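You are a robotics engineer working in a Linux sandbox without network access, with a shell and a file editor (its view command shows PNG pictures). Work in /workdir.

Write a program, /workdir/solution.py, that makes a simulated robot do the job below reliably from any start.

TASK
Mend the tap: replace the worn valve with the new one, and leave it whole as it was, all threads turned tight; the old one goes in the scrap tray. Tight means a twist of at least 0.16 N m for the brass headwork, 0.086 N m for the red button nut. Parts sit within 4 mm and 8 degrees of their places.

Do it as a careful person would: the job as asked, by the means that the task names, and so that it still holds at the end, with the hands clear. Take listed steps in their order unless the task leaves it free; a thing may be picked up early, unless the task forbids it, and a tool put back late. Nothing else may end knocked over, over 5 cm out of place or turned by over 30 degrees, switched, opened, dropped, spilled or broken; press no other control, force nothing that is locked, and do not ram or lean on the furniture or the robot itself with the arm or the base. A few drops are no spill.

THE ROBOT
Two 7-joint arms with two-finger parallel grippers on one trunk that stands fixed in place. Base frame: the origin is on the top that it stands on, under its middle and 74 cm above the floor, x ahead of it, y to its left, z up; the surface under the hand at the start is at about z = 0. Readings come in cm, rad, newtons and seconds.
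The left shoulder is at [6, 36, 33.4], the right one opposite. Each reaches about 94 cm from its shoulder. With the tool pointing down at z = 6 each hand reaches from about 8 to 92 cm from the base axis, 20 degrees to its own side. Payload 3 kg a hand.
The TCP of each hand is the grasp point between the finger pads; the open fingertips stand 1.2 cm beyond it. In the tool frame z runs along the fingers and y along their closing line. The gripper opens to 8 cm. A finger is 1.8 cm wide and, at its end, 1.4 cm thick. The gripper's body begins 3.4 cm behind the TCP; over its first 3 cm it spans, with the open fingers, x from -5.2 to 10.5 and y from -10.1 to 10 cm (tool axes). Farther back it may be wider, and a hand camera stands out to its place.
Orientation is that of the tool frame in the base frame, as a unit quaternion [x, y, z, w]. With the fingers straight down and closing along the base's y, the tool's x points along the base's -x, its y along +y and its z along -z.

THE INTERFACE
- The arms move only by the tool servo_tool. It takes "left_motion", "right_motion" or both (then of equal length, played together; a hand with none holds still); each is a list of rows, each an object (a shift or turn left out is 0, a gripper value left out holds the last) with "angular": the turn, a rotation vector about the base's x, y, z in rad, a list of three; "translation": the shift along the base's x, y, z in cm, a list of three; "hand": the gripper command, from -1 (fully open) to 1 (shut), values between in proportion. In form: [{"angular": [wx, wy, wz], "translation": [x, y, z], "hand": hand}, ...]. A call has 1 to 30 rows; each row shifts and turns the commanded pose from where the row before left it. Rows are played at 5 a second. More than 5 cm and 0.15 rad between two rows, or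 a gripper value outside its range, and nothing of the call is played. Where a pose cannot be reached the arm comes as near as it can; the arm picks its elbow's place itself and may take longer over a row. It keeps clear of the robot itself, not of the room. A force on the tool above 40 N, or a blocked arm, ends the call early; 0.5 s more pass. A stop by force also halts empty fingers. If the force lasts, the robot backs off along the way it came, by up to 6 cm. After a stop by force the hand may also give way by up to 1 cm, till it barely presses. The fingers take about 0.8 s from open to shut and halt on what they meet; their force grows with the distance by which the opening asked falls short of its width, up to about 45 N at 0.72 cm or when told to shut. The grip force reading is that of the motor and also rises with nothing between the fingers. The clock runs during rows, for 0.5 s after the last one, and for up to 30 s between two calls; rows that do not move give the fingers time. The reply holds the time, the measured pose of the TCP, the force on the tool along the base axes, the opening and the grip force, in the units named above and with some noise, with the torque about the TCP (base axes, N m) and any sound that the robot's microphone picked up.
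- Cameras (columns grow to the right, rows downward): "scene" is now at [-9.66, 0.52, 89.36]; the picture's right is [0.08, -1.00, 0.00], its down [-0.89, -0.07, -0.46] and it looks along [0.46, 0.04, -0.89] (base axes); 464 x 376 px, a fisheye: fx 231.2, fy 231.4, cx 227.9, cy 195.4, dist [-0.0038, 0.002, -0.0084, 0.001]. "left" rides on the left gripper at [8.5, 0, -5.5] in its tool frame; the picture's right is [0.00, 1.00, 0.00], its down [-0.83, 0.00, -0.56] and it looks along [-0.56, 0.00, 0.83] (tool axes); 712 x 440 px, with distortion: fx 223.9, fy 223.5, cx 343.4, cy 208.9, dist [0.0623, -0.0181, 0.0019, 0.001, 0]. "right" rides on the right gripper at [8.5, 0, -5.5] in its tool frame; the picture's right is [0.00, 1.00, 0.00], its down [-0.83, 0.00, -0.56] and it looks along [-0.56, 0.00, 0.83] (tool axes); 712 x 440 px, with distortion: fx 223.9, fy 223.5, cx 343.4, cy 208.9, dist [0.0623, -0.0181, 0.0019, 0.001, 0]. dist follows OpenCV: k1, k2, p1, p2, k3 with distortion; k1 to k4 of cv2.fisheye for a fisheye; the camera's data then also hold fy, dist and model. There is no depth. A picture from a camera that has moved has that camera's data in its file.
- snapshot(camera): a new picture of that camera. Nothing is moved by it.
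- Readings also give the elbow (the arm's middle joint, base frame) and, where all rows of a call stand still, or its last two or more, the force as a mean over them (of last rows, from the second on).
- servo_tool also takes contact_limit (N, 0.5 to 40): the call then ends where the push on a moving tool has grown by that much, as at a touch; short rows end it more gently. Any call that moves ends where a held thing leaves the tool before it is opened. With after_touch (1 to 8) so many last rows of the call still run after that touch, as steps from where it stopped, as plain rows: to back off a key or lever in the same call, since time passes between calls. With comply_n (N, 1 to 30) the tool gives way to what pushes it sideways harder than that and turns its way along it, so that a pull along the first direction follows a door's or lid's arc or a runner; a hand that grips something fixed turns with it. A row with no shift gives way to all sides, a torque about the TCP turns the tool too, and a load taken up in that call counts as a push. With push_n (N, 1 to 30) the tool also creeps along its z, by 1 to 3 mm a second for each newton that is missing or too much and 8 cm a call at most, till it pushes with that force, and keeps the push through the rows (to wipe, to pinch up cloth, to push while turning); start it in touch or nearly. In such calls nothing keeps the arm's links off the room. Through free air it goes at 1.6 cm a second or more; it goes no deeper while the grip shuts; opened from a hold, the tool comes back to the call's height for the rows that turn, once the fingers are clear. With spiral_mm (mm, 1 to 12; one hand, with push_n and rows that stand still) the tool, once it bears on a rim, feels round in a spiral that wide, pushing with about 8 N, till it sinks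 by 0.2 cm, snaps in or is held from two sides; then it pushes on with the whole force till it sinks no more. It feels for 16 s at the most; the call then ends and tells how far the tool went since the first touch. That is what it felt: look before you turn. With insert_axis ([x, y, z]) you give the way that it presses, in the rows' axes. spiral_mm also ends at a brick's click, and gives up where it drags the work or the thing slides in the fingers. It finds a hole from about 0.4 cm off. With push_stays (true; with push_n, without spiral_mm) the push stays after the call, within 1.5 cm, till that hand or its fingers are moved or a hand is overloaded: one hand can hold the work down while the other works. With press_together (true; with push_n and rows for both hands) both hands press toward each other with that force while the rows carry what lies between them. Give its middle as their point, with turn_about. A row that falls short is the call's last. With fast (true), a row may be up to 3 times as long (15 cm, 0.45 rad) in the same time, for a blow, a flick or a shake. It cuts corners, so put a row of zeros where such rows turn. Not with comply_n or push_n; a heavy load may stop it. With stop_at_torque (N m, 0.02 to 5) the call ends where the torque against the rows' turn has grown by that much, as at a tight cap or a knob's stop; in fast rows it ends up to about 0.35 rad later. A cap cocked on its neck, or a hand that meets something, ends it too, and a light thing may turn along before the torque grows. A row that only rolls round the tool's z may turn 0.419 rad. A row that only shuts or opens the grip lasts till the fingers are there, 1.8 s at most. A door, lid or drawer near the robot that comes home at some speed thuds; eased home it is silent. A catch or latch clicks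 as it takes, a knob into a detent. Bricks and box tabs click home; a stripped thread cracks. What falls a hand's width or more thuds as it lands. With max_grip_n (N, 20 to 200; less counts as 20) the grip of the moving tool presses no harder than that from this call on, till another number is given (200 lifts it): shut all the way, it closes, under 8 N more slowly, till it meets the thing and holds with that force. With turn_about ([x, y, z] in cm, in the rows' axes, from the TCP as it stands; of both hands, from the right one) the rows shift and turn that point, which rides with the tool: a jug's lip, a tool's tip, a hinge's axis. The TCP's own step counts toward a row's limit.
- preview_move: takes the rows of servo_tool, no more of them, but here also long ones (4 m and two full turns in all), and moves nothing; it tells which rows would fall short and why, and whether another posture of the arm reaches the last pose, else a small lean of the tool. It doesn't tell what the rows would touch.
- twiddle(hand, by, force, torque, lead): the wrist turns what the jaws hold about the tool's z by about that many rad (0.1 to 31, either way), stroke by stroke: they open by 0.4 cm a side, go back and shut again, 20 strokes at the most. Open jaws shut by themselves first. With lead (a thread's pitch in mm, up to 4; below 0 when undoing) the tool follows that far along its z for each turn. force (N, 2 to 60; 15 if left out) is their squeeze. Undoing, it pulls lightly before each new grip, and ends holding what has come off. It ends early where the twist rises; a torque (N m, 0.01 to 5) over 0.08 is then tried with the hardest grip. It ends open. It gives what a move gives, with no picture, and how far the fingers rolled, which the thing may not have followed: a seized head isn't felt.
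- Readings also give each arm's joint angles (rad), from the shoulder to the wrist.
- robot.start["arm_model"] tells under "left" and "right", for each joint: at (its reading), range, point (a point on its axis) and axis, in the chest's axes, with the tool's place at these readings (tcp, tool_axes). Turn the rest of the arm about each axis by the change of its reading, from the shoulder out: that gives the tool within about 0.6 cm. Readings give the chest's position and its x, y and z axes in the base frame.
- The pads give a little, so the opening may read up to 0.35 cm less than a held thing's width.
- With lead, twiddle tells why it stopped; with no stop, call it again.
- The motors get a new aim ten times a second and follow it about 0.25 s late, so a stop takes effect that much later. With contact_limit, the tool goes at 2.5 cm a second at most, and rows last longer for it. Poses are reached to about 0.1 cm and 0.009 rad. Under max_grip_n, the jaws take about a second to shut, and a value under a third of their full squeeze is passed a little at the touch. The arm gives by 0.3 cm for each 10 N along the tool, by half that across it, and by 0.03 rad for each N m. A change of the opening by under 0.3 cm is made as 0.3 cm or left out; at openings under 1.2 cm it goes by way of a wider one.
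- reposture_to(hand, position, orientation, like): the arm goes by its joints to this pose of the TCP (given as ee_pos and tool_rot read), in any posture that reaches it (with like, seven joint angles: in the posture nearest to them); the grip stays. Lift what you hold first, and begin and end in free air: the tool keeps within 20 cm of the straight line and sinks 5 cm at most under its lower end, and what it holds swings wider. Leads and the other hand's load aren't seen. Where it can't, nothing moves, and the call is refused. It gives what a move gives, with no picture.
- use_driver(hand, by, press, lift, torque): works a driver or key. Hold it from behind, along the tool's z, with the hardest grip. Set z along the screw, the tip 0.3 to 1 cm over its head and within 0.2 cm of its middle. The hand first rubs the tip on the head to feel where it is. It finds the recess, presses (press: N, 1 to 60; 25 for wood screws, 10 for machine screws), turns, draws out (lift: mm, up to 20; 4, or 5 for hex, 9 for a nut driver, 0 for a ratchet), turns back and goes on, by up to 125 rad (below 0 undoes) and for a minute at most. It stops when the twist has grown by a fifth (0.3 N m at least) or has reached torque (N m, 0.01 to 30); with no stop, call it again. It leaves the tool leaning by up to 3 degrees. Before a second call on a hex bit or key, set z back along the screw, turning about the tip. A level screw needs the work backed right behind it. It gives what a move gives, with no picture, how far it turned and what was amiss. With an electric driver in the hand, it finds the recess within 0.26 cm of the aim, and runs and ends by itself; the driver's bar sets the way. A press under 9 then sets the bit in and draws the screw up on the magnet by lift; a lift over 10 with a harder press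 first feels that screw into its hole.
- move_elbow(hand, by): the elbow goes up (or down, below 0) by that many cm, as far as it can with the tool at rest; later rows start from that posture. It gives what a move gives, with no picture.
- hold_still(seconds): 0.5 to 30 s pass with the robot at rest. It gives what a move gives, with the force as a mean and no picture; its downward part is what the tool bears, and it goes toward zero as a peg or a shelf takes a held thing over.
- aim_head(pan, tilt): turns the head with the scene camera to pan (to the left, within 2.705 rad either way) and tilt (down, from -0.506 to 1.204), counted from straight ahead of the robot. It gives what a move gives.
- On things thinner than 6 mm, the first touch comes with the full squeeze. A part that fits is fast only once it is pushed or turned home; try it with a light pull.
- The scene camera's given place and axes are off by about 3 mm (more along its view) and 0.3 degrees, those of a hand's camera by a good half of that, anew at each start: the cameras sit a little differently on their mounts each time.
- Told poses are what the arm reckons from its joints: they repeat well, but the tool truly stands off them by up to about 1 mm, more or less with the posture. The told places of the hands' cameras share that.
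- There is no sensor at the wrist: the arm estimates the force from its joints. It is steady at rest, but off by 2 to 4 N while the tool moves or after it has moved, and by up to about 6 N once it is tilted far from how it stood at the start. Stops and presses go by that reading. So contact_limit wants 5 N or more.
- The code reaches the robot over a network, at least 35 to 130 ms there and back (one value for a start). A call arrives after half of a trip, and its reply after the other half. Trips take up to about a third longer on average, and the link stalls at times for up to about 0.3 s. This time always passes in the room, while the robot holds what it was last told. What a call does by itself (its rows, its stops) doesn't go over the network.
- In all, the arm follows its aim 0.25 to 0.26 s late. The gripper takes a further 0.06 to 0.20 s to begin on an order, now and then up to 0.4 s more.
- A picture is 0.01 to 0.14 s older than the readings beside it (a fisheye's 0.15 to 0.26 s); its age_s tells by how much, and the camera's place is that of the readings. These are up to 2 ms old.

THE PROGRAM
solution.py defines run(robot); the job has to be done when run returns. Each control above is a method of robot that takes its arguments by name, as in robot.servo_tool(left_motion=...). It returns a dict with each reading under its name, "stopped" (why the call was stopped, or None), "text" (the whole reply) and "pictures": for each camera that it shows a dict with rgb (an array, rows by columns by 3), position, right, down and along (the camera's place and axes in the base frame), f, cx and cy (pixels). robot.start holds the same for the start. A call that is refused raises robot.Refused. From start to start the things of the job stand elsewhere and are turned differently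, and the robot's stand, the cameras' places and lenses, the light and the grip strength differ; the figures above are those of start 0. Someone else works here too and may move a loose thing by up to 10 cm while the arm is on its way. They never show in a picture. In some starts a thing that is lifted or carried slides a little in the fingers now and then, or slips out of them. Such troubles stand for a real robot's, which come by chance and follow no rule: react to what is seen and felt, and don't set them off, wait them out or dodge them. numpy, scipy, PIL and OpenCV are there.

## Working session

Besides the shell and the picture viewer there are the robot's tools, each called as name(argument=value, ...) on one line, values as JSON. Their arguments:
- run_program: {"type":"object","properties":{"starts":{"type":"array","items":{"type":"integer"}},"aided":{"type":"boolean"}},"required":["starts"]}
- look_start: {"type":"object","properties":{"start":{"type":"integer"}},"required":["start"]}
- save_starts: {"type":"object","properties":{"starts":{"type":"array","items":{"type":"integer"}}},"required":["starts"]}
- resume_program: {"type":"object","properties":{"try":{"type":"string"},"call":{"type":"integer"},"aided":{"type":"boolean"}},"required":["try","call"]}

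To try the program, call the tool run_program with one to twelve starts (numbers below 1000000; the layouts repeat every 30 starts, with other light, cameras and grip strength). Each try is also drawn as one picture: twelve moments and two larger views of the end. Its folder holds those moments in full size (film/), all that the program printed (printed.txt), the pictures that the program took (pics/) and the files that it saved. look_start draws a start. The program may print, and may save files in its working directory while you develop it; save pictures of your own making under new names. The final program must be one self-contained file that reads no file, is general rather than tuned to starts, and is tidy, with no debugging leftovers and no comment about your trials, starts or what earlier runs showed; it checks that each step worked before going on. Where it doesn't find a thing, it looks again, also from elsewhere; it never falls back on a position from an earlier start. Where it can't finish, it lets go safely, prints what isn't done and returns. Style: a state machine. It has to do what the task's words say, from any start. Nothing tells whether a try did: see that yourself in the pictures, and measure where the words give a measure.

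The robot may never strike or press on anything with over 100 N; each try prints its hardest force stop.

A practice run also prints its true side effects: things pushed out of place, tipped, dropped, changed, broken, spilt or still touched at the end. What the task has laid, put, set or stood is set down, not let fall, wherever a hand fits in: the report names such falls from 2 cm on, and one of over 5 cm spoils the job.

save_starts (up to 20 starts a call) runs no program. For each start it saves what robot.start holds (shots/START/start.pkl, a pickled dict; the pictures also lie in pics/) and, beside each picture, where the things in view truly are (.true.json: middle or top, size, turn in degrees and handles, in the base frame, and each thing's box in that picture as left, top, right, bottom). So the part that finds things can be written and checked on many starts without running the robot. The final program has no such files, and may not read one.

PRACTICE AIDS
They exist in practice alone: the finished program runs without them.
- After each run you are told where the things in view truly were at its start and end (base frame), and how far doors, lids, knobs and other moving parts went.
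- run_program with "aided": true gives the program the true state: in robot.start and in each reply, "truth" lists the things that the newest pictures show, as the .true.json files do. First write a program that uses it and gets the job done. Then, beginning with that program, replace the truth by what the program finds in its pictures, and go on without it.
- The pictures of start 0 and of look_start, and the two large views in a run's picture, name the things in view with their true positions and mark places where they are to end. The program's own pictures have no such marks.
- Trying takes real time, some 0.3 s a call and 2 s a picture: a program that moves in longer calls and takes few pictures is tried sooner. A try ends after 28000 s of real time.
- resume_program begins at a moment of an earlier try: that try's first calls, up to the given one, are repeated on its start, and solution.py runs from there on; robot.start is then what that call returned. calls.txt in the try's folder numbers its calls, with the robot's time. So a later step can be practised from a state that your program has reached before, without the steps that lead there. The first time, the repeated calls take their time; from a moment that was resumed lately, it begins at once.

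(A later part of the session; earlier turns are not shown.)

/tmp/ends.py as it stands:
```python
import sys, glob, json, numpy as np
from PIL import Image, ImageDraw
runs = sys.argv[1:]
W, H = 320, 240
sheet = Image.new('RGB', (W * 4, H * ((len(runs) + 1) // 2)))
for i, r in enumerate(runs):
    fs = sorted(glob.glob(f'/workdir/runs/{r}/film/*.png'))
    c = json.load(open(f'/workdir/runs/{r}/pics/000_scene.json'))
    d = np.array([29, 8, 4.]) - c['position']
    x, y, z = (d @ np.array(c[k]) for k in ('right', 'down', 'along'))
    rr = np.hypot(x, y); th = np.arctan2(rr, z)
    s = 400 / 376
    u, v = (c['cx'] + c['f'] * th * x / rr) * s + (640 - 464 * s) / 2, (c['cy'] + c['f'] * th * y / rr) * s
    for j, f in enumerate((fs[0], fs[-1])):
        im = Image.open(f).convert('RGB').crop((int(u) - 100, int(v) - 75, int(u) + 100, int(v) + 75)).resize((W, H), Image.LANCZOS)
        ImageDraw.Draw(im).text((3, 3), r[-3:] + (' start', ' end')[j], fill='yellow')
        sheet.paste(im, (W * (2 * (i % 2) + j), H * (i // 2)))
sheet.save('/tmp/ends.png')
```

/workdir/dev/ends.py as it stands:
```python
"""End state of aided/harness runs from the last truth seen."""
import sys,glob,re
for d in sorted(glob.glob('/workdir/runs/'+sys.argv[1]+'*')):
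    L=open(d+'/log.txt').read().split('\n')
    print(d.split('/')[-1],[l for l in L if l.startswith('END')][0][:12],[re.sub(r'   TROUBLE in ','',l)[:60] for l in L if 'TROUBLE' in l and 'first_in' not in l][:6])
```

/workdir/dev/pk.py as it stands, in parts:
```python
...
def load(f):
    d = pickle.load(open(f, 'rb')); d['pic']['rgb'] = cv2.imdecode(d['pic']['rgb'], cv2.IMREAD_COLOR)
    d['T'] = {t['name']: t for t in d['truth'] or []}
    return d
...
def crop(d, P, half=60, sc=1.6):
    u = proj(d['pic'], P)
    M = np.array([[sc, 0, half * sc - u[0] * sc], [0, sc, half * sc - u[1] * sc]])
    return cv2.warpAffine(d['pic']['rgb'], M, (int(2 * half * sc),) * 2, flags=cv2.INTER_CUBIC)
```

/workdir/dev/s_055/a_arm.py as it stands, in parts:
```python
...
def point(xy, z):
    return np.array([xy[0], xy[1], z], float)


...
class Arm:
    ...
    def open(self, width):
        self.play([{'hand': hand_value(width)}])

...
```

View /tmp/ends.png

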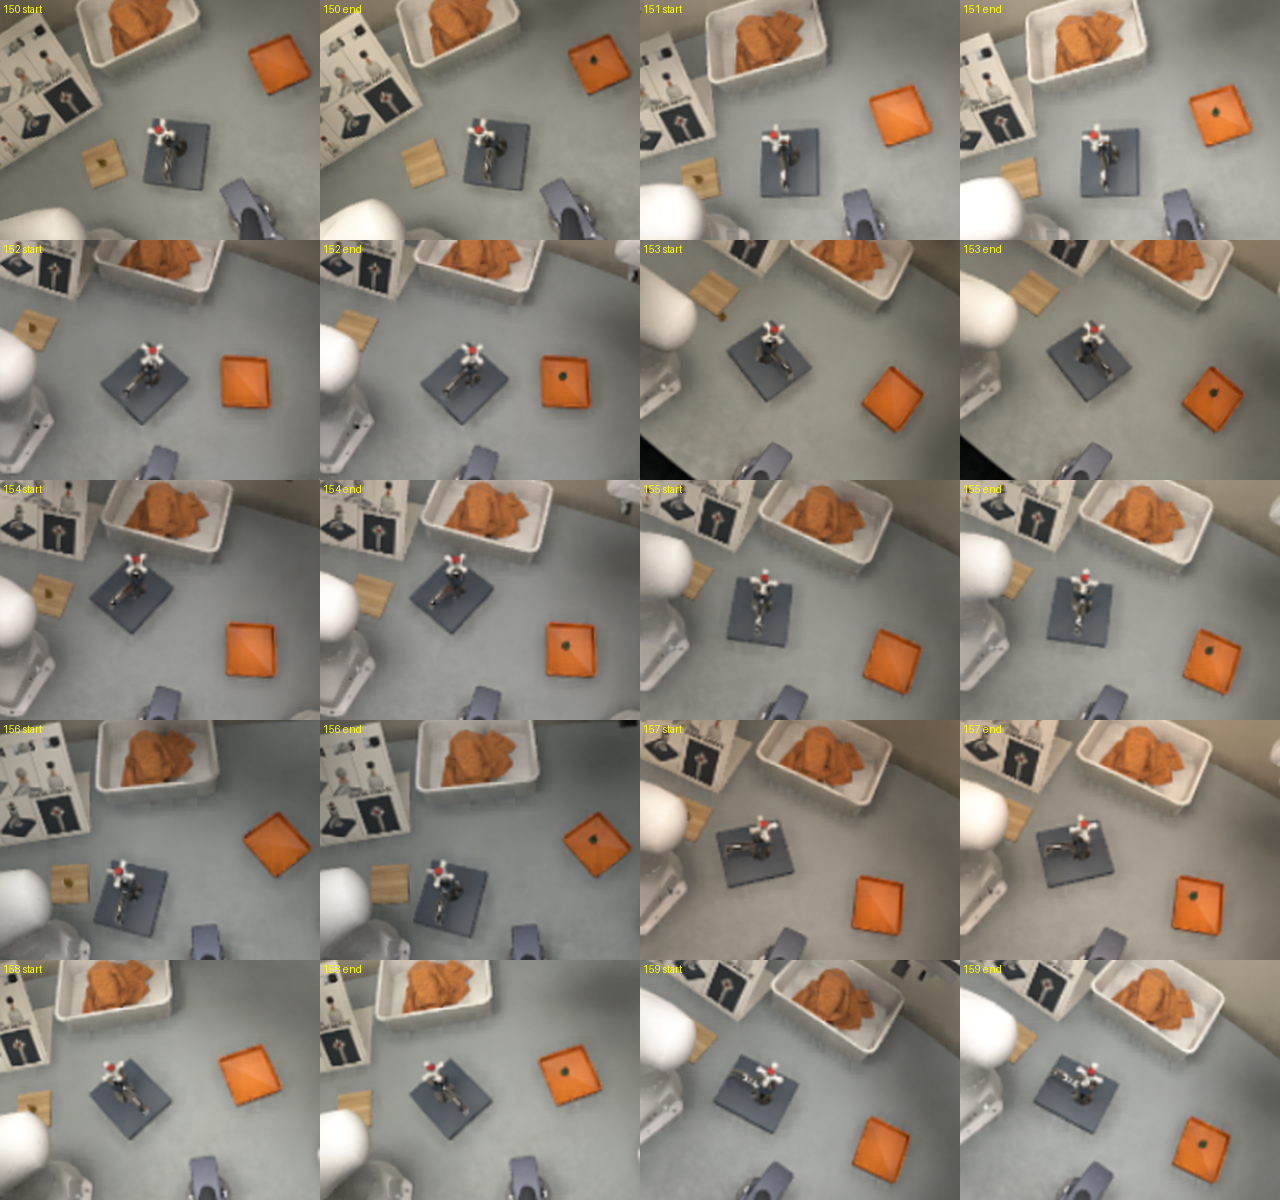

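run_program(starts=[160,161,162,163,164,165,196,167,168,169])

```text
start 160: the program ran to its end; ended at 845 s after 553 calls; force stops 0; side effects: none; picture: runs/056_start160/film.png
truly, at the start (base frame, cm): pillar tap middle [32.5, 6.6, 4.8], turned -110.0 degrees; new valve middle [32.0, 32.0, 2.6], turned -90.0 degrees; bell cover middle [33.9, 6.1, 11.0], turned -110.0 degrees; black spindle collar middle [33.9, 6.1, 13.1], turned -110.0 degrees; cross handle middle [33.9, 6.1, 14.4], turned -110.0 degrees; red button nut middle [33.9, 6.1, 15.6], turned -110.0 degrees; scrap top [35.6, -20.7, 0.4], turned -81.0 degrees; tap leaflet middle [53.8, 47.0, 13.3], turned -90.0 degrees
truly, at the end (base frame, cm): pillar tap middle [32.5, 6.6, 4.8], turned -110.0 degrees; new valve middle [33.8, 6.1, 9.8], turned -113.0 degrees; bell cover middle [33.9, 6.1, 11.0], turned -110.0 degrees; black spindle collar middle [33.9, 6.0, 13.1], turned -118.0 degrees; cross handle middle [33.9, 6.1, 14.4], turned 159.0 degrees; red button nut middle [33.9, 6.1, 15.6], turned 23.0 degrees; worn valve middle [37.4, -20.2, 2.1], turned -110.0 degrees; scrap top [35.6, -20.6, 0.4], turned -81.0 degrees; scrap tray middle [35.6, -20.6, 1.3], turned -81.0 degrees; tap leaflet middle [53.8, 47.0, 13.3], turned -90.0 degrees
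red button nut: it is not between the fingers
red button nut: looking for it
The tap is mended and the worn valve is in the scrap tray.

start 161: the program ran to its end; ended at 1131 s after 800 calls; force stops 3, the hardest at 40 N; side effects: none; picture: runs/056_start161/film.png
truly, at the start (base frame, cm): pillar tap middle [25.5, 23.6, 4.8], turned -119.0 degrees; new valve middle [27.5, 41.2, 2.6], turned -92.0 degrees; bell cover middle [26.8, 22.9, 11.0], turned -119.0 degrees; black spindle collar middle [26.8, 22.9, 13.1], turned -119.0 degrees; cross handle middle [26.8, 22.9, 14.4], turned -119.0 degrees; red button nut middle [26.8, 22.9, 15.6], turned -119.0 degrees; scrap top [29.1, -13.9, 0.4], turned -110.0 degrees; tap leaflet middle [49.1, 56.9, 13.3], turned -86.0 degrees; orange t-shirt middle [59.3, 18.9, 3.6], its own corners (two of the hem, then the upper outer ends) [[51.4, 18.5, 0.5], [58.6, 19.3, 0.5], [64.2, 9.1, 0.5], [53.8, 26.6, 0.5]], the middle of its top edge [67.7, 16.6, 0.9], 21% lying open; white washing tub middle [59.0, 18.0, 4.5], turned -90.0 degrees; spares board middle [27.5, 41.2, 0.5], turned -92.0 degrees
truly, at the end (base frame, cm): pillar tap middle [25.5, 23.6, 4.8], turned -119.0 degrees; new valve middle [26.7, 22.9, 9.8], turned -92.0 degrees; bell cover middle [26.7, 22.8, 11.0], turned -127.0 degrees; black spindle collar middle [26.8, 22.8, 13.1], turned -118.0 degrees; cross handle middle [26.8, 22.8, 14.4], turned -120.0 degrees; red button nut middle [26.8, 22.9, 15.6], turned -12.0 degrees; worn valve middle [30.5, -12.9, 2.1], turned -149.0 degrees; scrap top [29.1, -13.9, 0.4], turned -110.0 degrees; scrap tray middle [29.1, -13.9, 1.3], turned -110.0 degrees; tap leaflet middle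 [49.1, 56.9, 13.3], turned -86.0 degrees
new valve: the hand cannot get there
new valve: the hand cannot get there
brass headwork: its thread does not take
brass headwork: it is not to be felt on the tap
brass headwork: looking for it
cross handle: stopped in row 14 (right hand): the force on the tool changed by as much as was asked; the commanded pose now lies on the row's line, as far along as the tool got
cross handle: looking for it
The tap is mended and the worn valve is in the scrap tray.

start 162: the program ran to its end; ended at 889 s after 646 calls; force stops 0; side effects: none; picture: runs/056_start162/film.png
truly, at the start (base frame, cm): pillar tap middle [18.8, 9.5, 4.8], turned -70.0 degrees; new valve middle [22.0, 37.0, 2.6], turned -90.0 degrees; bell cover middle [20.2, 10.0, 11.0], turned -70.0 degrees; cross handle middle [20.2, 10.0, 14.4], turned -70.0 degrees; scrap top [26.1, -14.9, 0.4], turned -88.0 degrees; orange t-shirt middle [54.3, 13.9, 3.6], its own corners (two of the hem, then the upper outer ends) [[46.4, 13.5, 0.5], [53.6, 14.3, 0.5], [59.2, 4.1, 0.5], [48.8, 21.6, 0.5]], the middle of its top edge [62.7, 11.6, 0.9], 21% lying open; white washing tub middle [54.0, 13.0, 4.5], turned -90.0 degrees; tap leaflet middle [44.3, 53.4, 13.3], turned -87.0 degrees
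truly, at the end (base frame, cm): pillar tap middle [18.8, 9.5, 4.8], turned -70.0 degrees; new valve middle [20.3, 10.0, 9.8], turned -121.0 degrees; bell cover middle [20.1, 10.0, 11.0], turned -86.0 degrees; cross handle middle [20.2, 10.0, 14.4], turned -72.0 degrees; worn valve middle [27.6, -14.1, 2.1], turned -70.0 degrees; scrap top [26.1, -14.9, 0.4], turned -88.0 degrees; scrap tray middle [26.1, -14.9, 1.3], turned -88.0 degrees; tap leaflet middle [44.3, 53.4, 13.3], turned -87.0 degrees
The tap is mended and the worn valve is in the scrap tray.

start 163: the program ran to its end; ended at 1450 s after 1124 calls; force stops 0; side effects: none; picture: runs/056_start163/film.png
truly, at the start (base frame, cm): pillar tap middle [19.9, 17.8, 4.8], turned -66.0 degrees; new valve middle [27.0, 37.0, 2.6], turned -90.0 degrees; bell cover middle [21.2, 18.4, 11.0], turned -66.0 degrees; black spindle collar middle [21.2, 18.4, 13.1], turned -66.0 degrees; cross handle middle [21.2, 18.4, 14.4], turned -66.0 degrees; red button nut middle [21.2, 18.4, 15.6], turned -66.0 degrees; scrap top [28.2, -14.9, 0.4], turned -109.0 degrees; orange t-shirt middle [59.3, 13.9, 3.6], its own corners (two of the hem, then the upper outer ends) [[51.4, 13.5, 0.5], [58.6, 14.3, 0.5], [64.2, 4.1, 0.5], [53.8, 21.6, 0.5]], the middle of its top edge [67.7, 11.6, 0.9], 21% lying open; white washing tub middle [59.0, 13.0, 4.5], turned -90.0 degrees; tap leaflet middle [48.9, 52.7, 13.3], turned -85.0 degrees
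truly, at the end (base frame, cm): pillar tap middle [19.9, 17.8, 4.8], turned -66.0 degrees; new valve middle [21.2, 18.4, 9.8], turned -90.0 degrees; bell cover middle [25.3, -14.8, -68.1], turned -31.0 degrees; black spindle collar middle [33.1, -2.6, 0.6], turned -66.0 degrees; cross handle middle [35.2, 8.4, 0.7], turned -96.0 degrees; brass headwork middle [21.3, 18.4, 12.3], turned -67.0 degrees; red button nut middle [28.2, 3.4, 0.6], turned 1.0 degrees; worn valve middle [29.6, -13.9, 2.1], turned -66.0 degrees; scrap top [28.2, -14.9, 0.4], turned -109.0 degrees; scrap tray middle [28.2, -14.9, 1.3], turned -109.0 degrees; tap leaflet middle [48.9, 52.7, 13.3], turned -85.0 degrees
bell cover: stopped in row 4 (right hand): the held thing left the tool; the commanded pose is now the measured one
bell cover: looking for it
bell cover: stopped in row 6 (right hand): the held thing left the tool; the commanded pose is now the measured one
bell cover: looking for it
bell cover: it is nowhere to be seen
bell cover: looking for it
bell cover: it is nowhere to be seen
bell cover: looking for it
bell cover: it is nowhere to be seen
Not done: the bell cover is not fitted, the spindle collar is not fitted, the cross handle is not fitted, the red button nut is not fitted

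start 164: the program ran to its end; ended at 1119 s after 1008 calls; force stops 0; side effects: none; picture: runs/056_start164/film.png
truly, at the start (base frame, cm): pillar tap middle [27.9, 20.2, 4.8], turned -66.0 degrees; new valve middle [22.0, 42.0, 2.6], turned -90.0 degrees; bell cover middle [29.3, 20.8, 11.0], turned -66.0 degrees; black spindle collar middle [29.3, 20.8, 13.1], turned -66.0 degrees; cross handle middle [29.3, 20.8, 14.4], turned -66.0 degrees; red button nut middle [29.3, 20.8, 15.6], turned -66.0 degrees; scrap top [23.1, -11.4, 0.4], turned -102.0 degrees; tap leaflet middle [42.5, 58.7, 13.3], turned -91.0 degrees; orange t-shirt middle [54.3, 18.9, 3.6], its own corners (two of the hem, then the upper outer ends) [[46.4, 18.5, 0.5], [53.6, 19.3, 0.5], [59.2, 9.1, 0.5], [48.8, 26.6, 0.5]], the middle of its top edge [62.7, 16.6, 0.9], 21% lying open; white washing tub middle [54.0, 18.0, 4.5], turned -90.0 degrees; spares board middle [22.0, 42.0, 0.5], turned -90.0 degrees
truly, at the end (base frame, cm): pillar tap middle [27.9, 20.2, 4.8], turned -66.0 degrees; new valve middle [29.3, 20.8, 9.8], turned -90.0 degrees; bell cover middle [29.4, 20.8, 11.0], turned -67.0 degrees; black spindle collar middle [29.3, 20.8, 13.1], turned -66.0 degrees; cross handle middle [29.3, 20.8, 14.4], turned -67.0 degrees; red button nut middle [29.3, 20.8, 15.6], turned 62.0 degrees; worn valve middle [24.1, -10.5, 2.1], turned -67.0 degrees; scrap top [23.1, -11.4, 0.4], turned -102.0 degrees; tap leaflet middle [42.5, 58.7, 13.3], turned -91.0 degrees; scrap tray middle [23.1, -11.4, 1.3], turned -102.0 degrees
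brass headwork: its square would leave the handle askew
The tap is mended and the worn valve is in the scrap tray.

start 165: the program ran to its end; ended at 868 s after 560 calls; force stops 0; side effects: none; picture: runs/056_start165/film.png
truly, at the start (base frame, cm): pillar tap middle [22.4, 13.6, 4.8], turned -131.0 degrees; new valve middle [32.0, 37.0, 2.6], turned -90.0 degrees; bell cover middle [23.5, 12.6, 11.0], turned -131.0 degrees; cross handle middle [23.5, 12.6, 14.4], turned -131.0 degrees; scrap top [34.3, -15.4, 0.4], turned -117.0 degrees; orange t-shirt middle [64.3, 13.9, 3.6], its own corners (two of the hem, then the upper outer ends) [[56.4, 13.5, 0.5], [63.6, 14.3, 0.5], [69.2, 4.1, 0.5], [58.8, 21.6, 0.5]], the middle of its top edge [72.7, 11.6, 0.9], 21% lying open; white washing tub middle [64.0, 13.0, 4.5], turned -90.0 degrees; tap leaflet middle [53.8, 53.3, 13.3], turned -91.0 degrees
truly, at the end (base frame, cm): pillar tap middle [22.4, 13.6, 4.8], turned -131.0 degrees; new valve middle [23.6, 12.6, 9.8], turned -90.0 degrees; bell cover middle [23.5, 12.7, 11.0], turned -161.0 degrees; black spindle collar middle [23.5, 12.6, 13.1], turned -131.0 degrees; cross handle middle [23.6, 12.6, 14.4], turned -133.0 degrees; red button nut middle [23.5, 12.6, 15.6], turned 53.0 degrees; worn valve middle [35.8, -14.6, 2.1], turned -161.0 degrees; scrap top [34.3, -15.4, 0.4], turned -117.0 degrees; scrap tray middle [34.3, -15.4, 1.3], turned -117.0 degrees; tap leaflet middle [53.8, 53.3, 13.3], turned -91.0 degrees
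cross handle: it is not between the fingers
cross handle: looking for it
The tap is mended and the worn valve is in the scrap tray.

start 196: the program ran to its end; ended at 985 s after 1003 calls; force stops 0; side effects: none; picture: runs/056_start196/film.png
truly, at the start (base frame, cm): pillar tap middle [17.2, 7.2, 4.8], turned -74.0 degrees; bell cover middle [18.7, 7.6, 11.0], turned -74.0 degrees; cross handle middle [18.7, 7.6, 14.4], turned -74.0 degrees; scrap top [23.1, -24.5, 0.4], turned -100.0 degrees; tap leaflet middle [42.5, 43.6, 13.3], turned -90.0 degrees; orange t-shirt middle [54.3, 3.9, 3.6], its own corners (two of the hem, then the upper outer ends) [[46.4, 3.5, 0.5], [53.6, 4.3, 0.5], [59.2, -5.9, 0.5], [48.8, 11.6, 0.5]], the middle of its top edge [62.7, 1.6, 0.9], 21% lying open; white washing tub middle [54.0, 3.0, 4.5], turned -90.0 degrees; spares board middle [22.3, 26.9, 0.5], turned -88.0 degrees
truly, at the end (base frame, cm): pillar tap middle [17.2, 7.2, 4.8], turned -75.0 degrees; bell cover middle [18.6, 7.7, 11.0], turned -76.0 degrees; cross handle middle [18.6, 7.6, 14.4], turned 15.0 degrees; worn valve middle [25.5, -23.1, 2.1], turned -78.0 degrees; scrap top [23.1, -24.5, 0.4], turned -100.0 degrees; tap leaflet middle [42.5, 43.6, 13.3], turned -90.0 degrees; scrap tray middle [23.1, -24.5, 1.3], turned -100.0 degrees; orange t-shirt middle [54.3, 3.9, 3.6], its own corners (two of the hem, then the upper outer ends) [[46.4, 3.5, 0.5], [53.6, 4.3, 0.5], [59.2, -5.9, 0.5], [48.8, 11.6, 0.5]], the middle of its top edge [62.7, 1.6, 0.9], 21% lying open; white washing tub middle [54.0, 3.0, 4.5], turned -90.0 degrees
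worn valve: stopped in row 3 (right hand): the held thing left the tool; the commanded pose is now the measured one
worn valve: looking for it
worn valve: the hand cannot get there
The tap is mended and the worn valve is in the scrap tray.

start 167: the program ran to its end; ended at 889 s after 593 calls; force stops 1, the hardest at 40 N; side effects: none; picture: runs/056_start167/film.png
truly, at the start (base frame, cm): pillar tap middle [31.6, 15.3, 4.8], turned -87.0 degrees; bell cover middle [33.1, 15.3, 11.0], turned -87.0 degrees; black spindle collar middle [33.1, 15.3, 13.1], turned -87.0 degrees; cross handle middle [33.1, 15.3, 14.4], turned -87.0 degrees; red button nut middle [33.1, 15.3, 15.6], turned -87.0 degrees; scrap top [27.0, -22.9, 0.4], turned -92.0 degrees; tap leaflet middle [43.8, 47.9, 13.3], turned -90.0 degrees; orange t-shirt middle [54.3, 8.9, 3.6], its own corners (two of the hem, then the upper outer ends) [[46.4, 8.5, 0.5], [53.6, 9.3, 0.5], [59.2, -0.9, 0.5], [48.8, 16.6, 0.5]], the middle of its top edge [62.7, 6.6, 0.9], 21% lying open; white washing tub middle [54.0, 8.0, 4.5], turned -90.0 degrees; spares board middle [22.0, 32.0, 0.5], turned -90.0 degrees
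truly, at the end (base frame, cm): pillar tap middle [31.6, 15.3, 4.8], turned -87.0 degrees; bell cover middle [33.1, 15.4, 11.0], turned -124.0 degrees; black spindle collar middle [33.2, 15.4, 13.1], turned -88.0 degrees; cross handle middle [33.2, 15.3, 14.4], turned -179.0 degrees; red button nut middle [33.1, 15.3, 15.6], turned 68.0 degrees; worn valve middle [28.4, -22.3, 2.1], turned -87.0 degrees; scrap top [27.0, -22.9, 0.4], turned -92.0 degrees; scrap tray middle [27.0, -22.9, 1.3], turned -92.0 degrees; tap leaflet middle [43.8, 47.9, 13.3], turned -90.0 degrees
The tap is mended and the worn valve is in the scrap tray.

start 168: the program ran to its end; ended at 930 s after 649 calls; force stops 0; side effects: none; picture: runs/056_start168/film.png
truly, at the start (base frame, cm): pillar tap middle [18.2, 9.6, 4.8], turned -112.0 degrees; bell cover middle [19.5, 9.0, 11.0], turned -112.0 degrees; cross handle middle [19.5, 9.0, 14.4], turned -112.0 degrees; scrap top [26.0, -21.1, 0.4], turned -85.0 degrees; tap leaflet middle [43.4, 47.7, 13.3], turned -90.0 degrees; orange t-shirt middle [54.3, 8.9, 3.6], its own corners (two of the hem, then the upper outer ends) [[46.4, 8.5, 0.5], [53.6, 9.3, 0.5], [59.2, -0.9, 0.5], [48.8, 16.6, 0.5]], the middle of its top edge [62.7, 6.6, 0.9], 21% lying open; white washing tub middle [54.0, 8.0, 4.5], turned -90.0 degrees; spares board middle [22.0, 32.0, 0.5], turned -90.0 degrees
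truly, at the end (base frame, cm): pillar tap middle [18.2, 9.6, 4.8], turned -112.0 degrees; bell cover middle [19.5, 9.1, 11.0], turned -112.0 degrees; cross handle middle [19.5, 9.0, 14.4], turned -22.0 degrees; worn valve middle [27.5, -20.1, 2.1], turned -138.0 degrees; scrap top [26.0, -21.1, 0.4], turned -85.0 degrees; scrap tray middle [26.0, -21.1, 1.3], turned -85.0 degrees; tap leaflet middle [43.4, 47.7, 13.3], turned -90.0 degrees
cross handle: stopped in row 11 (right hand): the held thing left the tool; the commanded pose is now the measured one
The tap is mended and the worn valve is in the scrap tray.

start 169: the program ran to its end; ended at 1043 s after 693 calls; force stops 1, the hardest at 40 N; side effects: none; picture: runs/056_start169/film.png
truly, at the start (base frame, cm): pillar tap middle [20.4, 2.8, 4.8], turned -48.0 degrees; bell cover middle [21.5, 3.8, 11.0], turned -48.0 degrees; cross handle middle [21.5, 3.8, 14.4], turned -48.0 degrees; scrap top [30.0, -21.4, 0.4], turned -113.0 degrees; orange t-shirt middle [59.3, 8.9, 3.6], its own corners (two of the hem, then the upper outer ends) [[51.4, 8.5, 0.5], [58.6, 9.3, 0.5], [64.2, -0.9, 0.5], [53.8, 16.6, 0.5]], the middle of its top edge [67.7, 6.6, 0.9], 21% lying open; white washing tub middle [59.0, 8.0, 4.5], turned -90.0 degrees; scrap tray middle [30.0, -21.4, 1.3], turned -113.0 degrees; tap leaflet middle [47.5, 46.1, 13.3], turned -90.0 degrees
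truly, at the end (base frame, cm): pillar tap middle [20.4, 2.8, 4.8], turned -48.0 degrees; bell cover middle [21.5, 3.9, 11.0], turned -77.0 degrees; cross handle middle [21.5, 3.8, 14.4], turned -51.0 degrees; worn valve middle [31.6, -20.8, 2.1], turned -48.0 degrees; scrap top [30.0, -21.4, 0.4], turned -113.0 degrees; scrap tray middle [30.0, -21.4, 1.3], turned -113.0 degrees; tap leaflet middle [47.5, 46.1, 13.3], turned -90.0 degrees
brass headwork: its square would leave the handle askew
The tap is mended and the worn valve is in the scrap tray.
```

```bash
cd /workdir && python3 /tmp/ends.py 056_start{160,161,162,163,164,165,196,167,168,169}; ls runs/056_start163/pics/*.png | xargs -n1 basename | tr '\n' ' '; echo; grep -n snapshot runs/056_start163/calls.txt | cut -d: -f2 | awk '{printf "%s@%s ", $1, $2}'
```

```text
000_left.png 000_right.png 000_scene.png 006_right.png 008_right.png 011_right.png 014_right.png 017_right.png 021_right.png 023_right.png 1007_right.png 1009_right.png 1011_right.png 1013_right.png 1015_right.png 1017_right.png 1022_right.png 1028_right.png 102_right.png 1032_right.png 1036_right.png 1042_right.png 1045_right.png 1047_right.png 1049_right.png 1054_right.png 1062_right.png 1068_right.png 1077_right.png 1083_right.png 1089_right.png 1095_right.png 1101_right.png 1107_right.png 1113_right.png 1120_right.png 1124_right.png 1128_right.png 1142_right.png 1151_right.png 1157_right.png 1163_right.png 1169_right.png 1176_right.png 1182_right.png 165_right.png 167_right.png 169_right.png 178_right.png 184_right.png 192_right.png 203_right.png 268_right.png 286_right.png 306_right.png 342_right.png 364_right.png 419_right.png 442_right.png 452_right.png 458_right.png 466_right.png 497_right.png 500_right.png 502_right.png 505_right.png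 512_right.png 516_right.png 520_right.png 524_right.png 530_right.png 534_right.png 538_right.png 545_right.png 551_right.png 571_right.png 575_right.png 579_right.png 582_right.png 584_right.png 586_right.png 591_right.png 595_right.png 600_right.png 606_right.png 610_right.png 613_right.png 615_right.png 617_right.png 622_right.png 628_right.png 635_right.png 644_right.png 650_right.png 656_right.png 662_right.png 668_right.png 675_right.png 682_right.png 688_right.png 694_right.png 700_right.png 707_right.png 714_right.png 723_right.png 730_right.png 758_right.png 782_right.png 801_right.png 808_right.png 830_right.png 839_right.png 841_right.png 843_right.png 848_right.png 855_right.png 859_right.png 863_right.png 869_right.png 872_right.png 876_right.png 878_right.png 883_right.png 891_right.png 898_right.png 908_right.png 914_right.png 920_right.png 926_right.png 932_right.png 938_right.png 944_right.png 952_right.png 958_right.png 967_right.png 973_right.png 979_right.png 985_right.png 992_right.png 998_right.png 
5@5.2 7@7.6 9@11.0 11@21.4 14@24.0 17@26.7 19@27.9 81@149.2 136@233.1 138@235.7 140@238.9 148@250.1 154@257.7 161@263.2 171@277.0 231@380.4 248@401.4 267@416.9 301@463.8 322@492.7 374@570.4 396@599.0 406@611.9 412@619.4 419@624.6 449@675.2 452@680.6 454@683.0 457@687.0 463@694.6 467@699.9 471@706.5 475@712.5 481@718.6 485@723.9 489@728.0 495@734.2 501@740.0 520@773.5 524@778.7 528@783.0 531@791.0 533@793.5 535@796.8 540@803.0 544@808.4 548@815.0 554@821.2 558@824.7 561@831.0 563@836.0 565@838.3 570@843.7 576@850.7 582@857.5 591@868.4 597@876.1 603@882.3 609@887.9 615@895.6 622@900.9 628@905.8 634@913.4 640@919.6 646@925.0 653@931.6 660@937.9 669@949.5 675@956.6 703@967.4 727@981.9 746@998.2 752@1005.5 774@1024.9 783@1045.2 785@1047.8 787@1051.0 792@1056.7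 798@1062.5 802@1067.7 806@1071.9 812@1078.4 815@1086.6 819@1095.8 821@1098.7 826@1104.4 834@1112.2 840@1119.0 850@1131.0 856@1139.0 862@1145.2 868@1152.9 874@1160.4 880@1166.3 886@1173.6 893@1180.5 899@1187.2 908@1199.9 914@1207.4 920@1213.8 926@1219.6 933@1227.2 939@1233.5 947@1243.2 949@1245.6 951@1248.8 953@1252.4 955@1255.0 957@1258.3 962@1264.0 968@1270.0 972@1275.3 976@1279.5 982@1285.6 985@1293.3 987@1298.1 989@1300.3 994@1305.0 1001@1311.8 1007@1318.0 1016@1328.9 1022@1336.9 1028@1343.1 1034@1350.5 1040@1358.1 1046@1364.0 1052@1370.4 1058@1376.7 1062@1382.6 1066@1386.8 1080@1398.0 1089@1409.7 1095@1417.1 1101@1423.3 1107@1428.7 1114@1436.2 1120@1442.5 
```

View /tmp/ends.png

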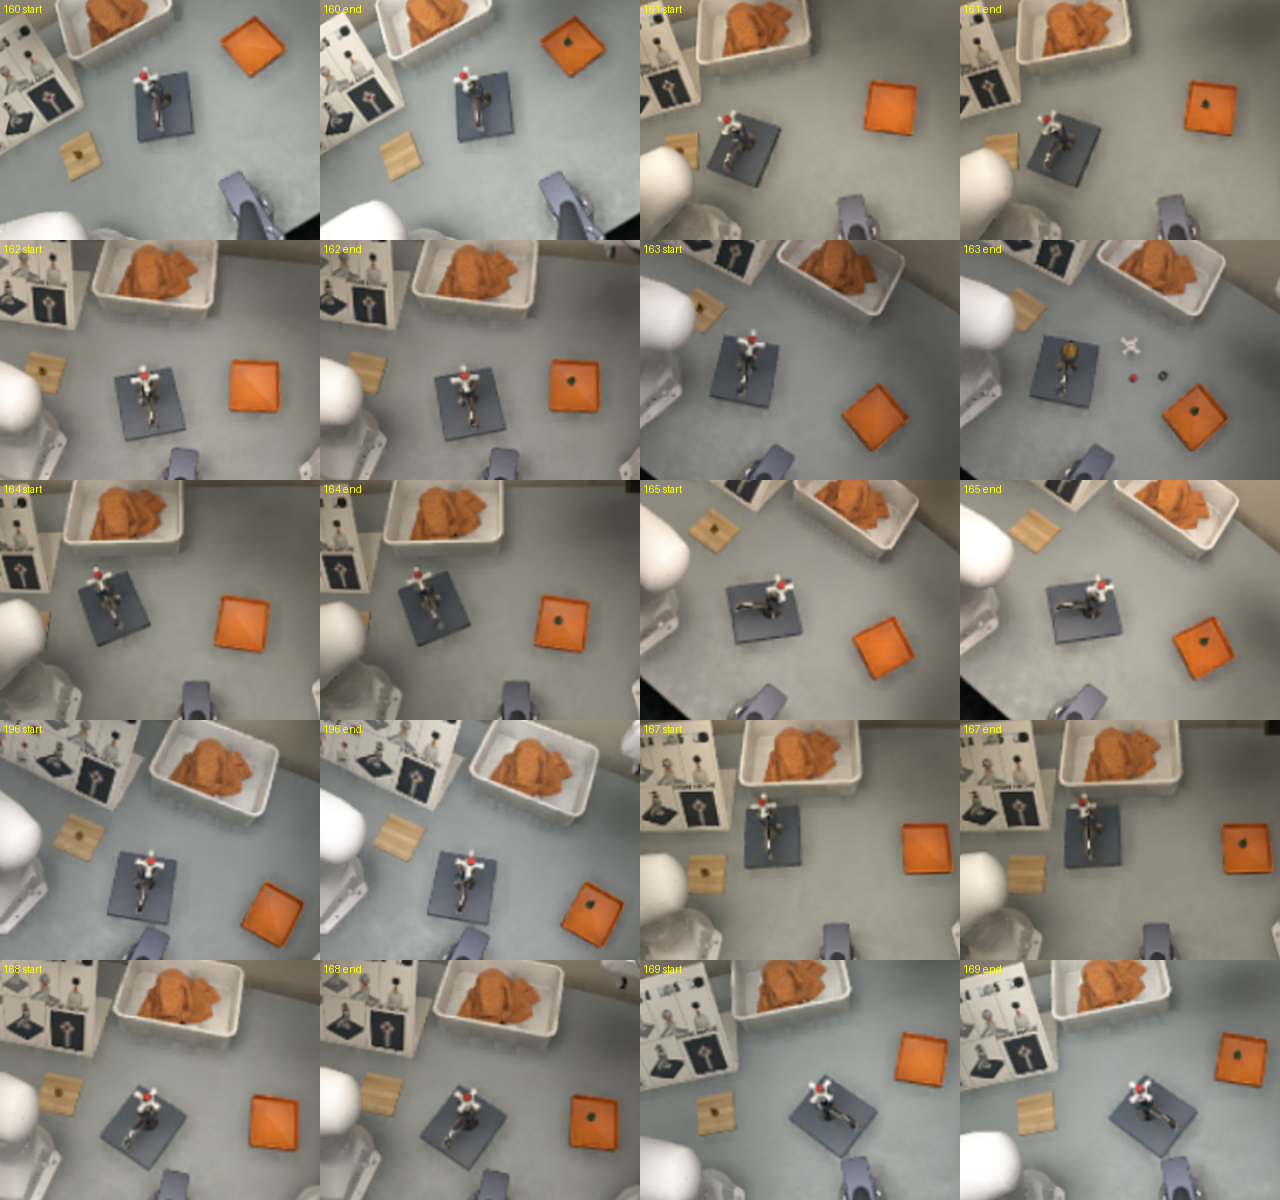

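View /workdir/runs/056_start163/film.png

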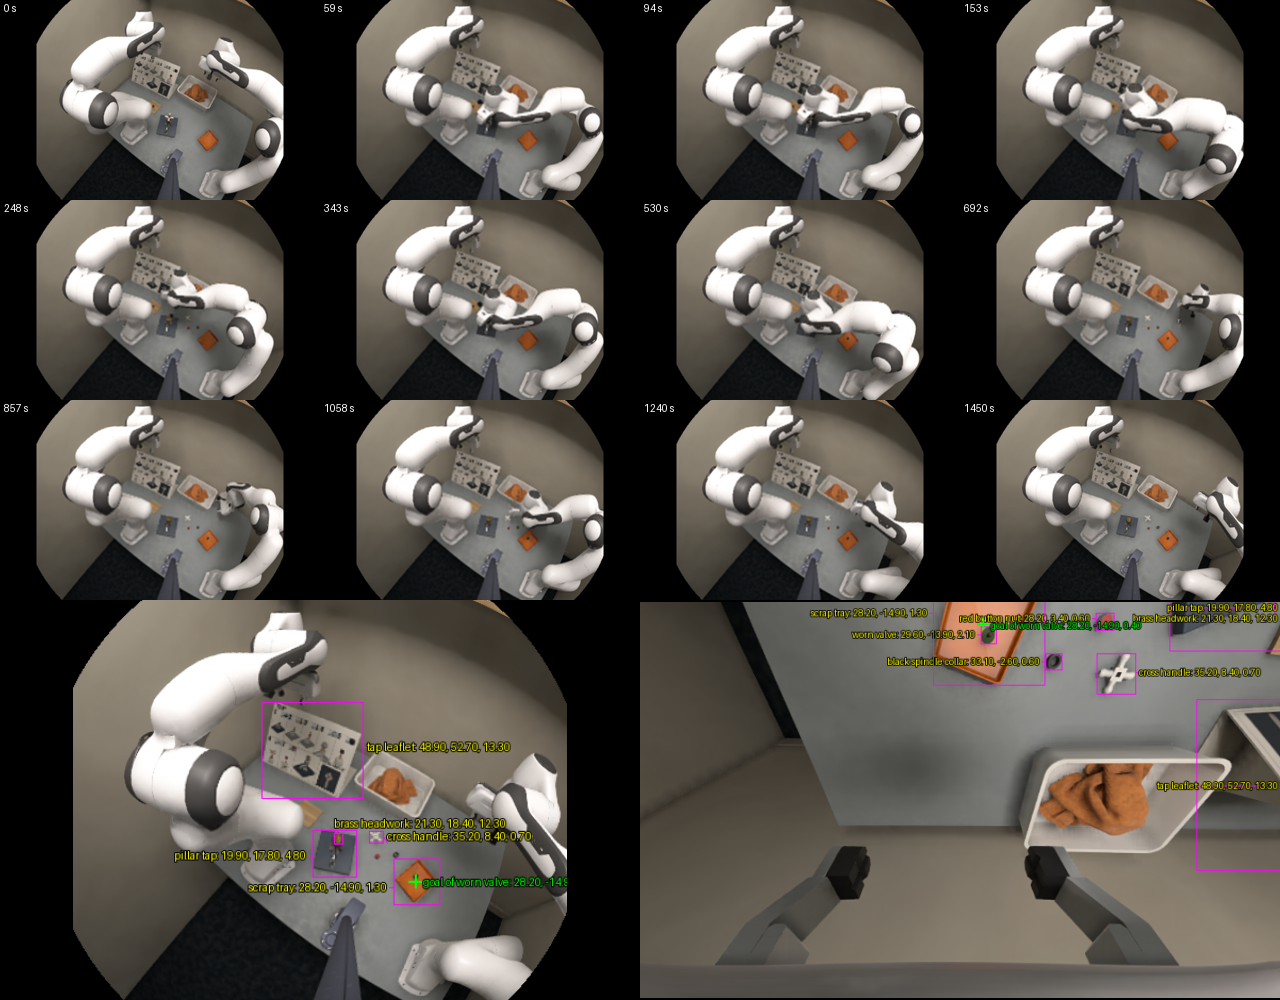

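```bash
cd /workdir && python3 - <<'EOF'
from PIL import Image, ImageDraw
import json
ns=['165','178','184','192','203','442','452','458','466','497','500','502']
W,H=427,264
sheet=Image.new('RGB',(W*3,H*4))
for i,n in enumerate(ns):
    im=Image.open(f'runs/056_start163/pics/{n}_right.png').convert('RGB').resize((W,H),Image.LANCZOS)
    c=json.load(open(f'runs/056_start163/pics/{n}_right.json'))
    ImageDraw.Draw(im).text((3,3),n+' '+str(c['position']),fill='yellow')
    sheet.paste(im,(W*(i%3),H*(i//3)))
sheet.save('/tmp/m.png')
EOF
sed -n '396,452p' runs/056_start163/calls.txt | awk '{printf "%s@%s:%s ", $1,$2,substr($4,1,5)}'
```

```text
396@599.0:snaps 397@600.2:servo 398@601.8:servo 399@605.4:servo 400@607.5:servo 401@607.6:previ 402@608.7:servo 403@609.9:servo 404@610.8:servo 405@611.8:servo 406@611.9:snaps 407@613.1:previ 408@614.4:servo 409@617.4:servo 410@618.2:servo 411@619.2:servo 412@619.4:snaps 413@619.5:previ 414@620.6:servo 415@622.0:servo 416@622.8:servo 417@623.7:servo 418@624.5:servo 419@624.6:snaps 420@629.5:previ 421@630.4:servo 422@632.4:servo 423@633.7:servo 424@636.1:servo 425@637.9:servo 426@639.1:servo 427@639.3:previ 428@640.7:servo 429@641.9:move_ 430@644.4:servo 431@646.1:repos 432@646.3:previ 433@653.0:servo 434@654.8:servo 435@655.9:servo 436@658.9:servo 437@662.2:servo 438@663.1:servo 439@664.1:servo 440@665.5:servo 441@665.7:previ 442@666.7:servo 443@668.6:servo 444@670.8:repos 445@671.0:previ 446@673.2:servo 447@674.1:servo 448@675.1:servo 449@675.2:snaps 450@677.3:servo 451@680.5:servo 452@680.6:snaps 
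```

View /tmp/m.png

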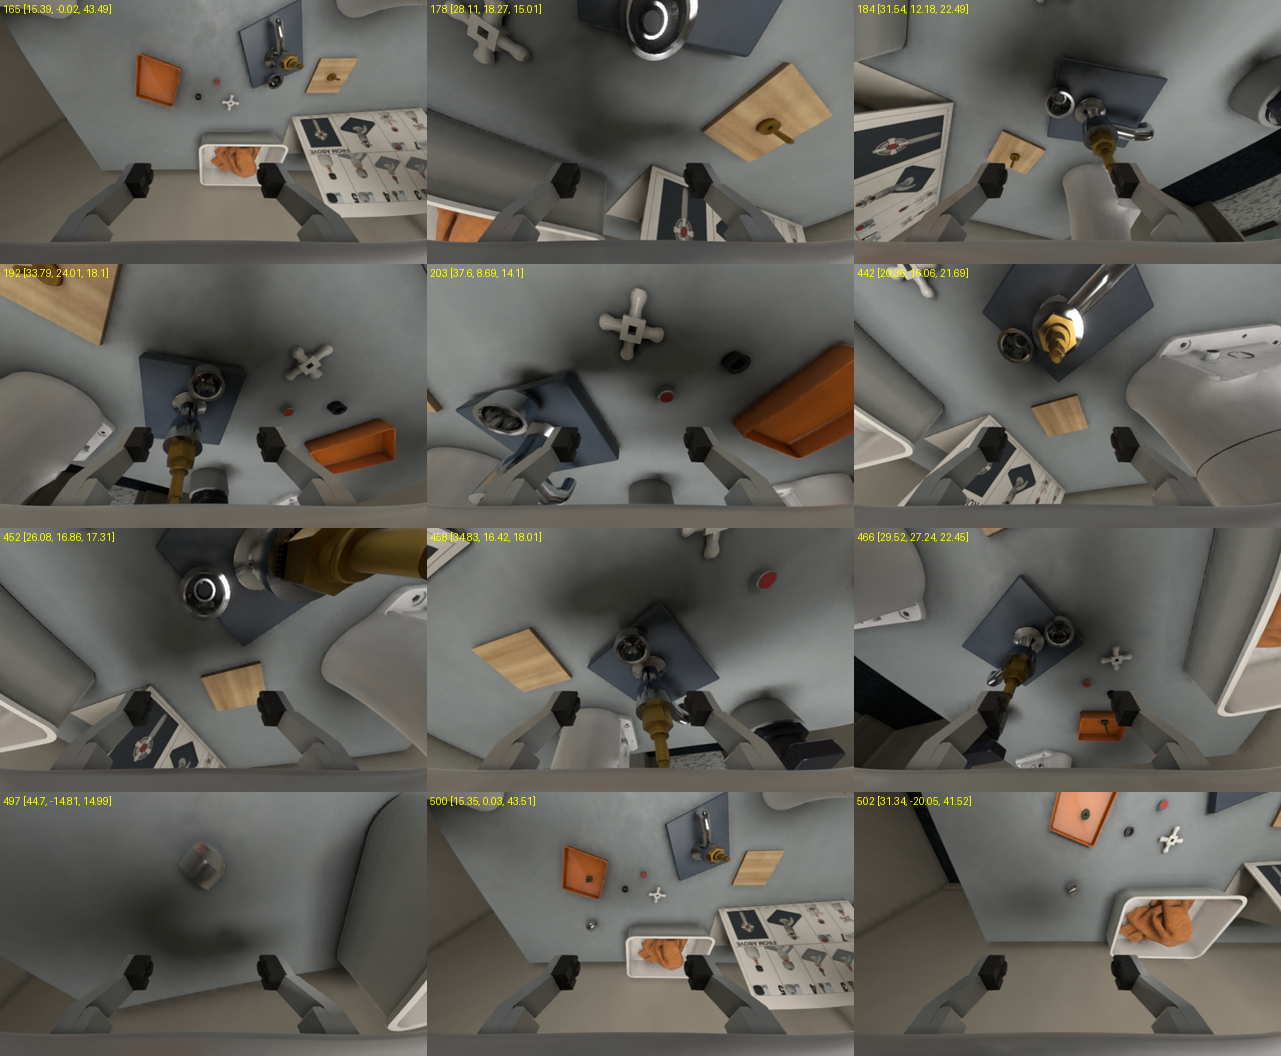

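```bash
cd /workdir && python3 - <<'EOF'
from PIL import Image, ImageDraw
import json
ns=['497','505','512','516','520','524','530','534','538','545','551','571','575','579','582','584']
W,H=320,198
sheet=Image.new('RGB',(1280,H*4+400))
for i,n in enumerate(ns):
    im=Image.open(f'runs/056_start163/pics/{n}_right.png').convert('RGB').resize((W,H),Image.LANCZOS)
    c=json.load(open(f'runs/056_start163/pics/{n}_right.json'))
    ImageDraw.Draw(im).text((3,3),n+' '+str(c['position']),fill='yellow')
    sheet.paste(im,(W*(i%4),H*(i//4)))
for j,(n,(u,v)) in enumerate([('497',(338,122)),('500',(275,222)),('502',(362,160))]):
    r=60 if j==0 else 30
    im=Image.open(f'runs/056_start163/pics/{n}_right.png').convert('RGB').crop((u-r,v-r,u+r,v+r)).resize((400,400),Image.LANCZOS)
    sheet.paste(im.point(lambda x:min(255,int(x*1.6))),(420*j,H*4))
sheet.save('/tmp/m.png')
EOF
```

```text
(no output)
```

View /tmp/m.png

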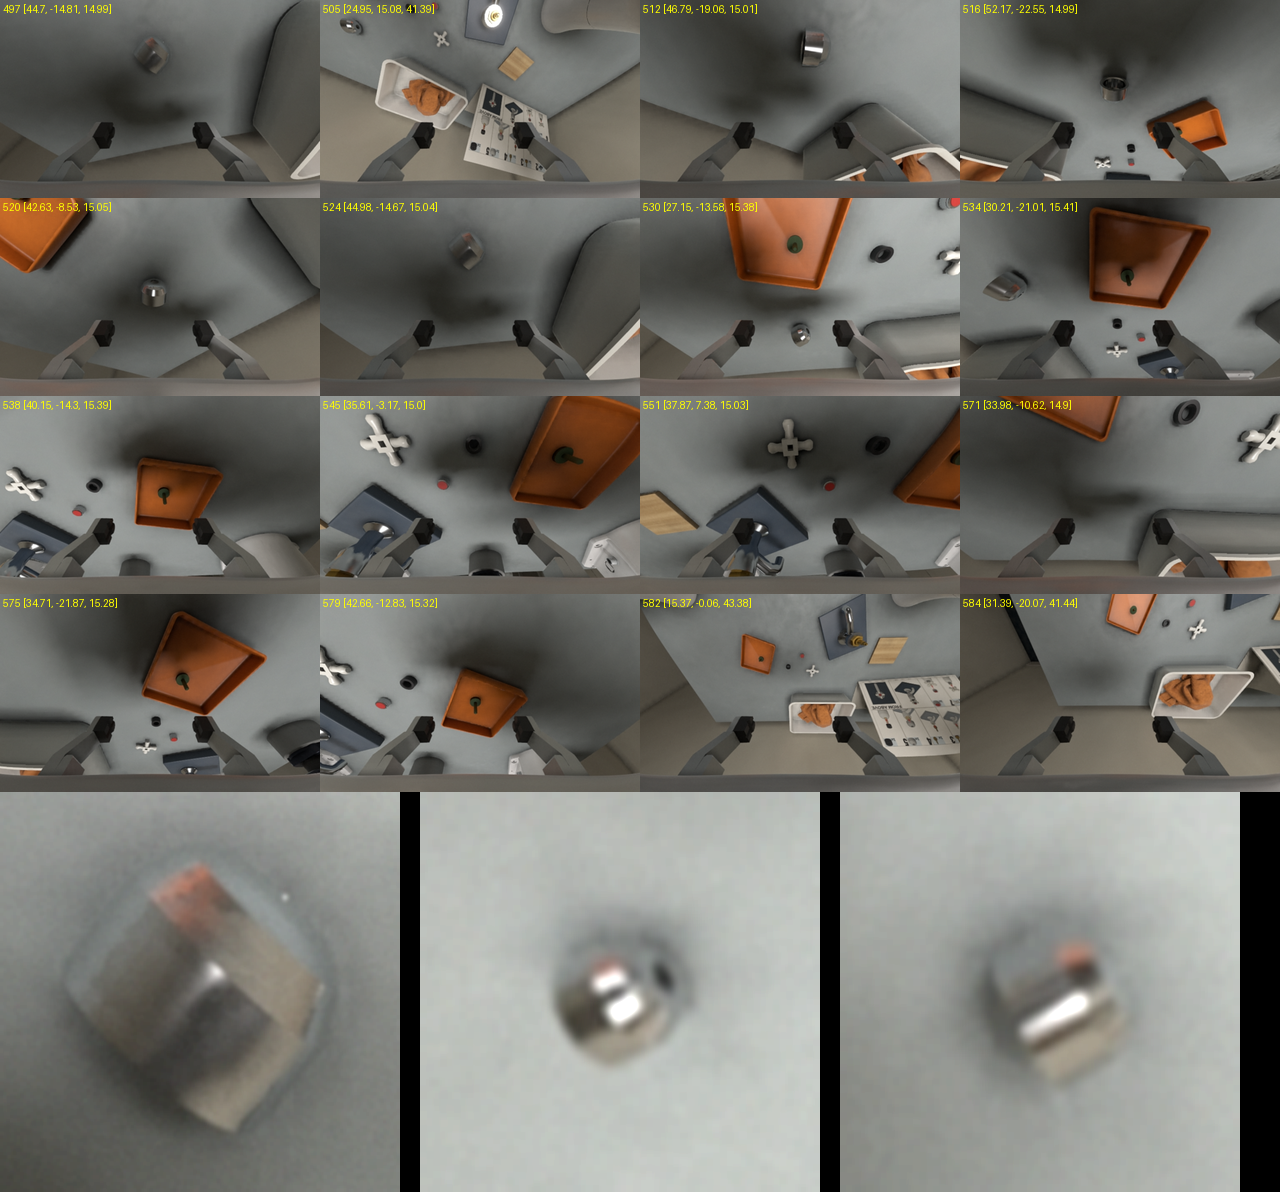

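```bash
cd /workdir && sed -n '501,521p' runs/056_start163/calls.txt | awk '{printf "%s@%s:%s ", $1,$2,substr($4,1,5)}'; echo; ls runs/056_start163/film; grep -n "^COVER" -A5 dev/s/c_things.py; dev/mk2.sh z_dev.py
```

```text
501@740.0:snaps 502@741.6:previ 503@742.7:servo 504@749.3:servo 505@750.4:servo 506@753.8:servo 507@755.6:servo 508@756.8:servo 509@757.0:previ 510@758.5:servo 511@760.1:move_ 512@762.0:servo 513@762.9:servo 514@764.1:servo 515@764.9:servo 516@770.4:repos 517@770.6:previ 518@772.5:servo 519@773.3:servo 520@773.5:snaps 521@774.7:previ 
00_0s.png
01_59s.png
02_94s.png
03_153s.png
04_248s.png
05_343s.png
06_530s.png
07_692s.png
08_857s.png
09_1058s.png
10_1240s.png
11_1450s.png
132:COVER = Part('bell cover',
133-             Solid([(0, 2.05), (1.75, 2.05), (2.5, 1.7), (3.0, 0.62)], [ring(0, 1.7)], (0, QUARTER, 2.02, math.pi)),
134-             seat=9.5, entry=13.4, grip=2.8, width=4.0, opening=5.4, side_grip=(1.1, 4.0), shoulder=(2.95, 1.6))
135-HEADWORK = Part('brass headwork',
136-                Solid([(0, 1.1), (0.6, 1.1), (0.6, 1.3, 6), (2.2, 1.3, 6), (2.2, 0.87), (2.8, 0.87), (2.8, 0.52), (4.8, 0.52),
137-                       (4.8, 0.32, 4), (6.05, 0.32, 4), (6.05, 0.22), (6.7, 0.22)], (), (0, QUARTER, 1.8), math.pi, (TURN / 6, TURN / 3)),
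1664 /workdir/solution.py
```

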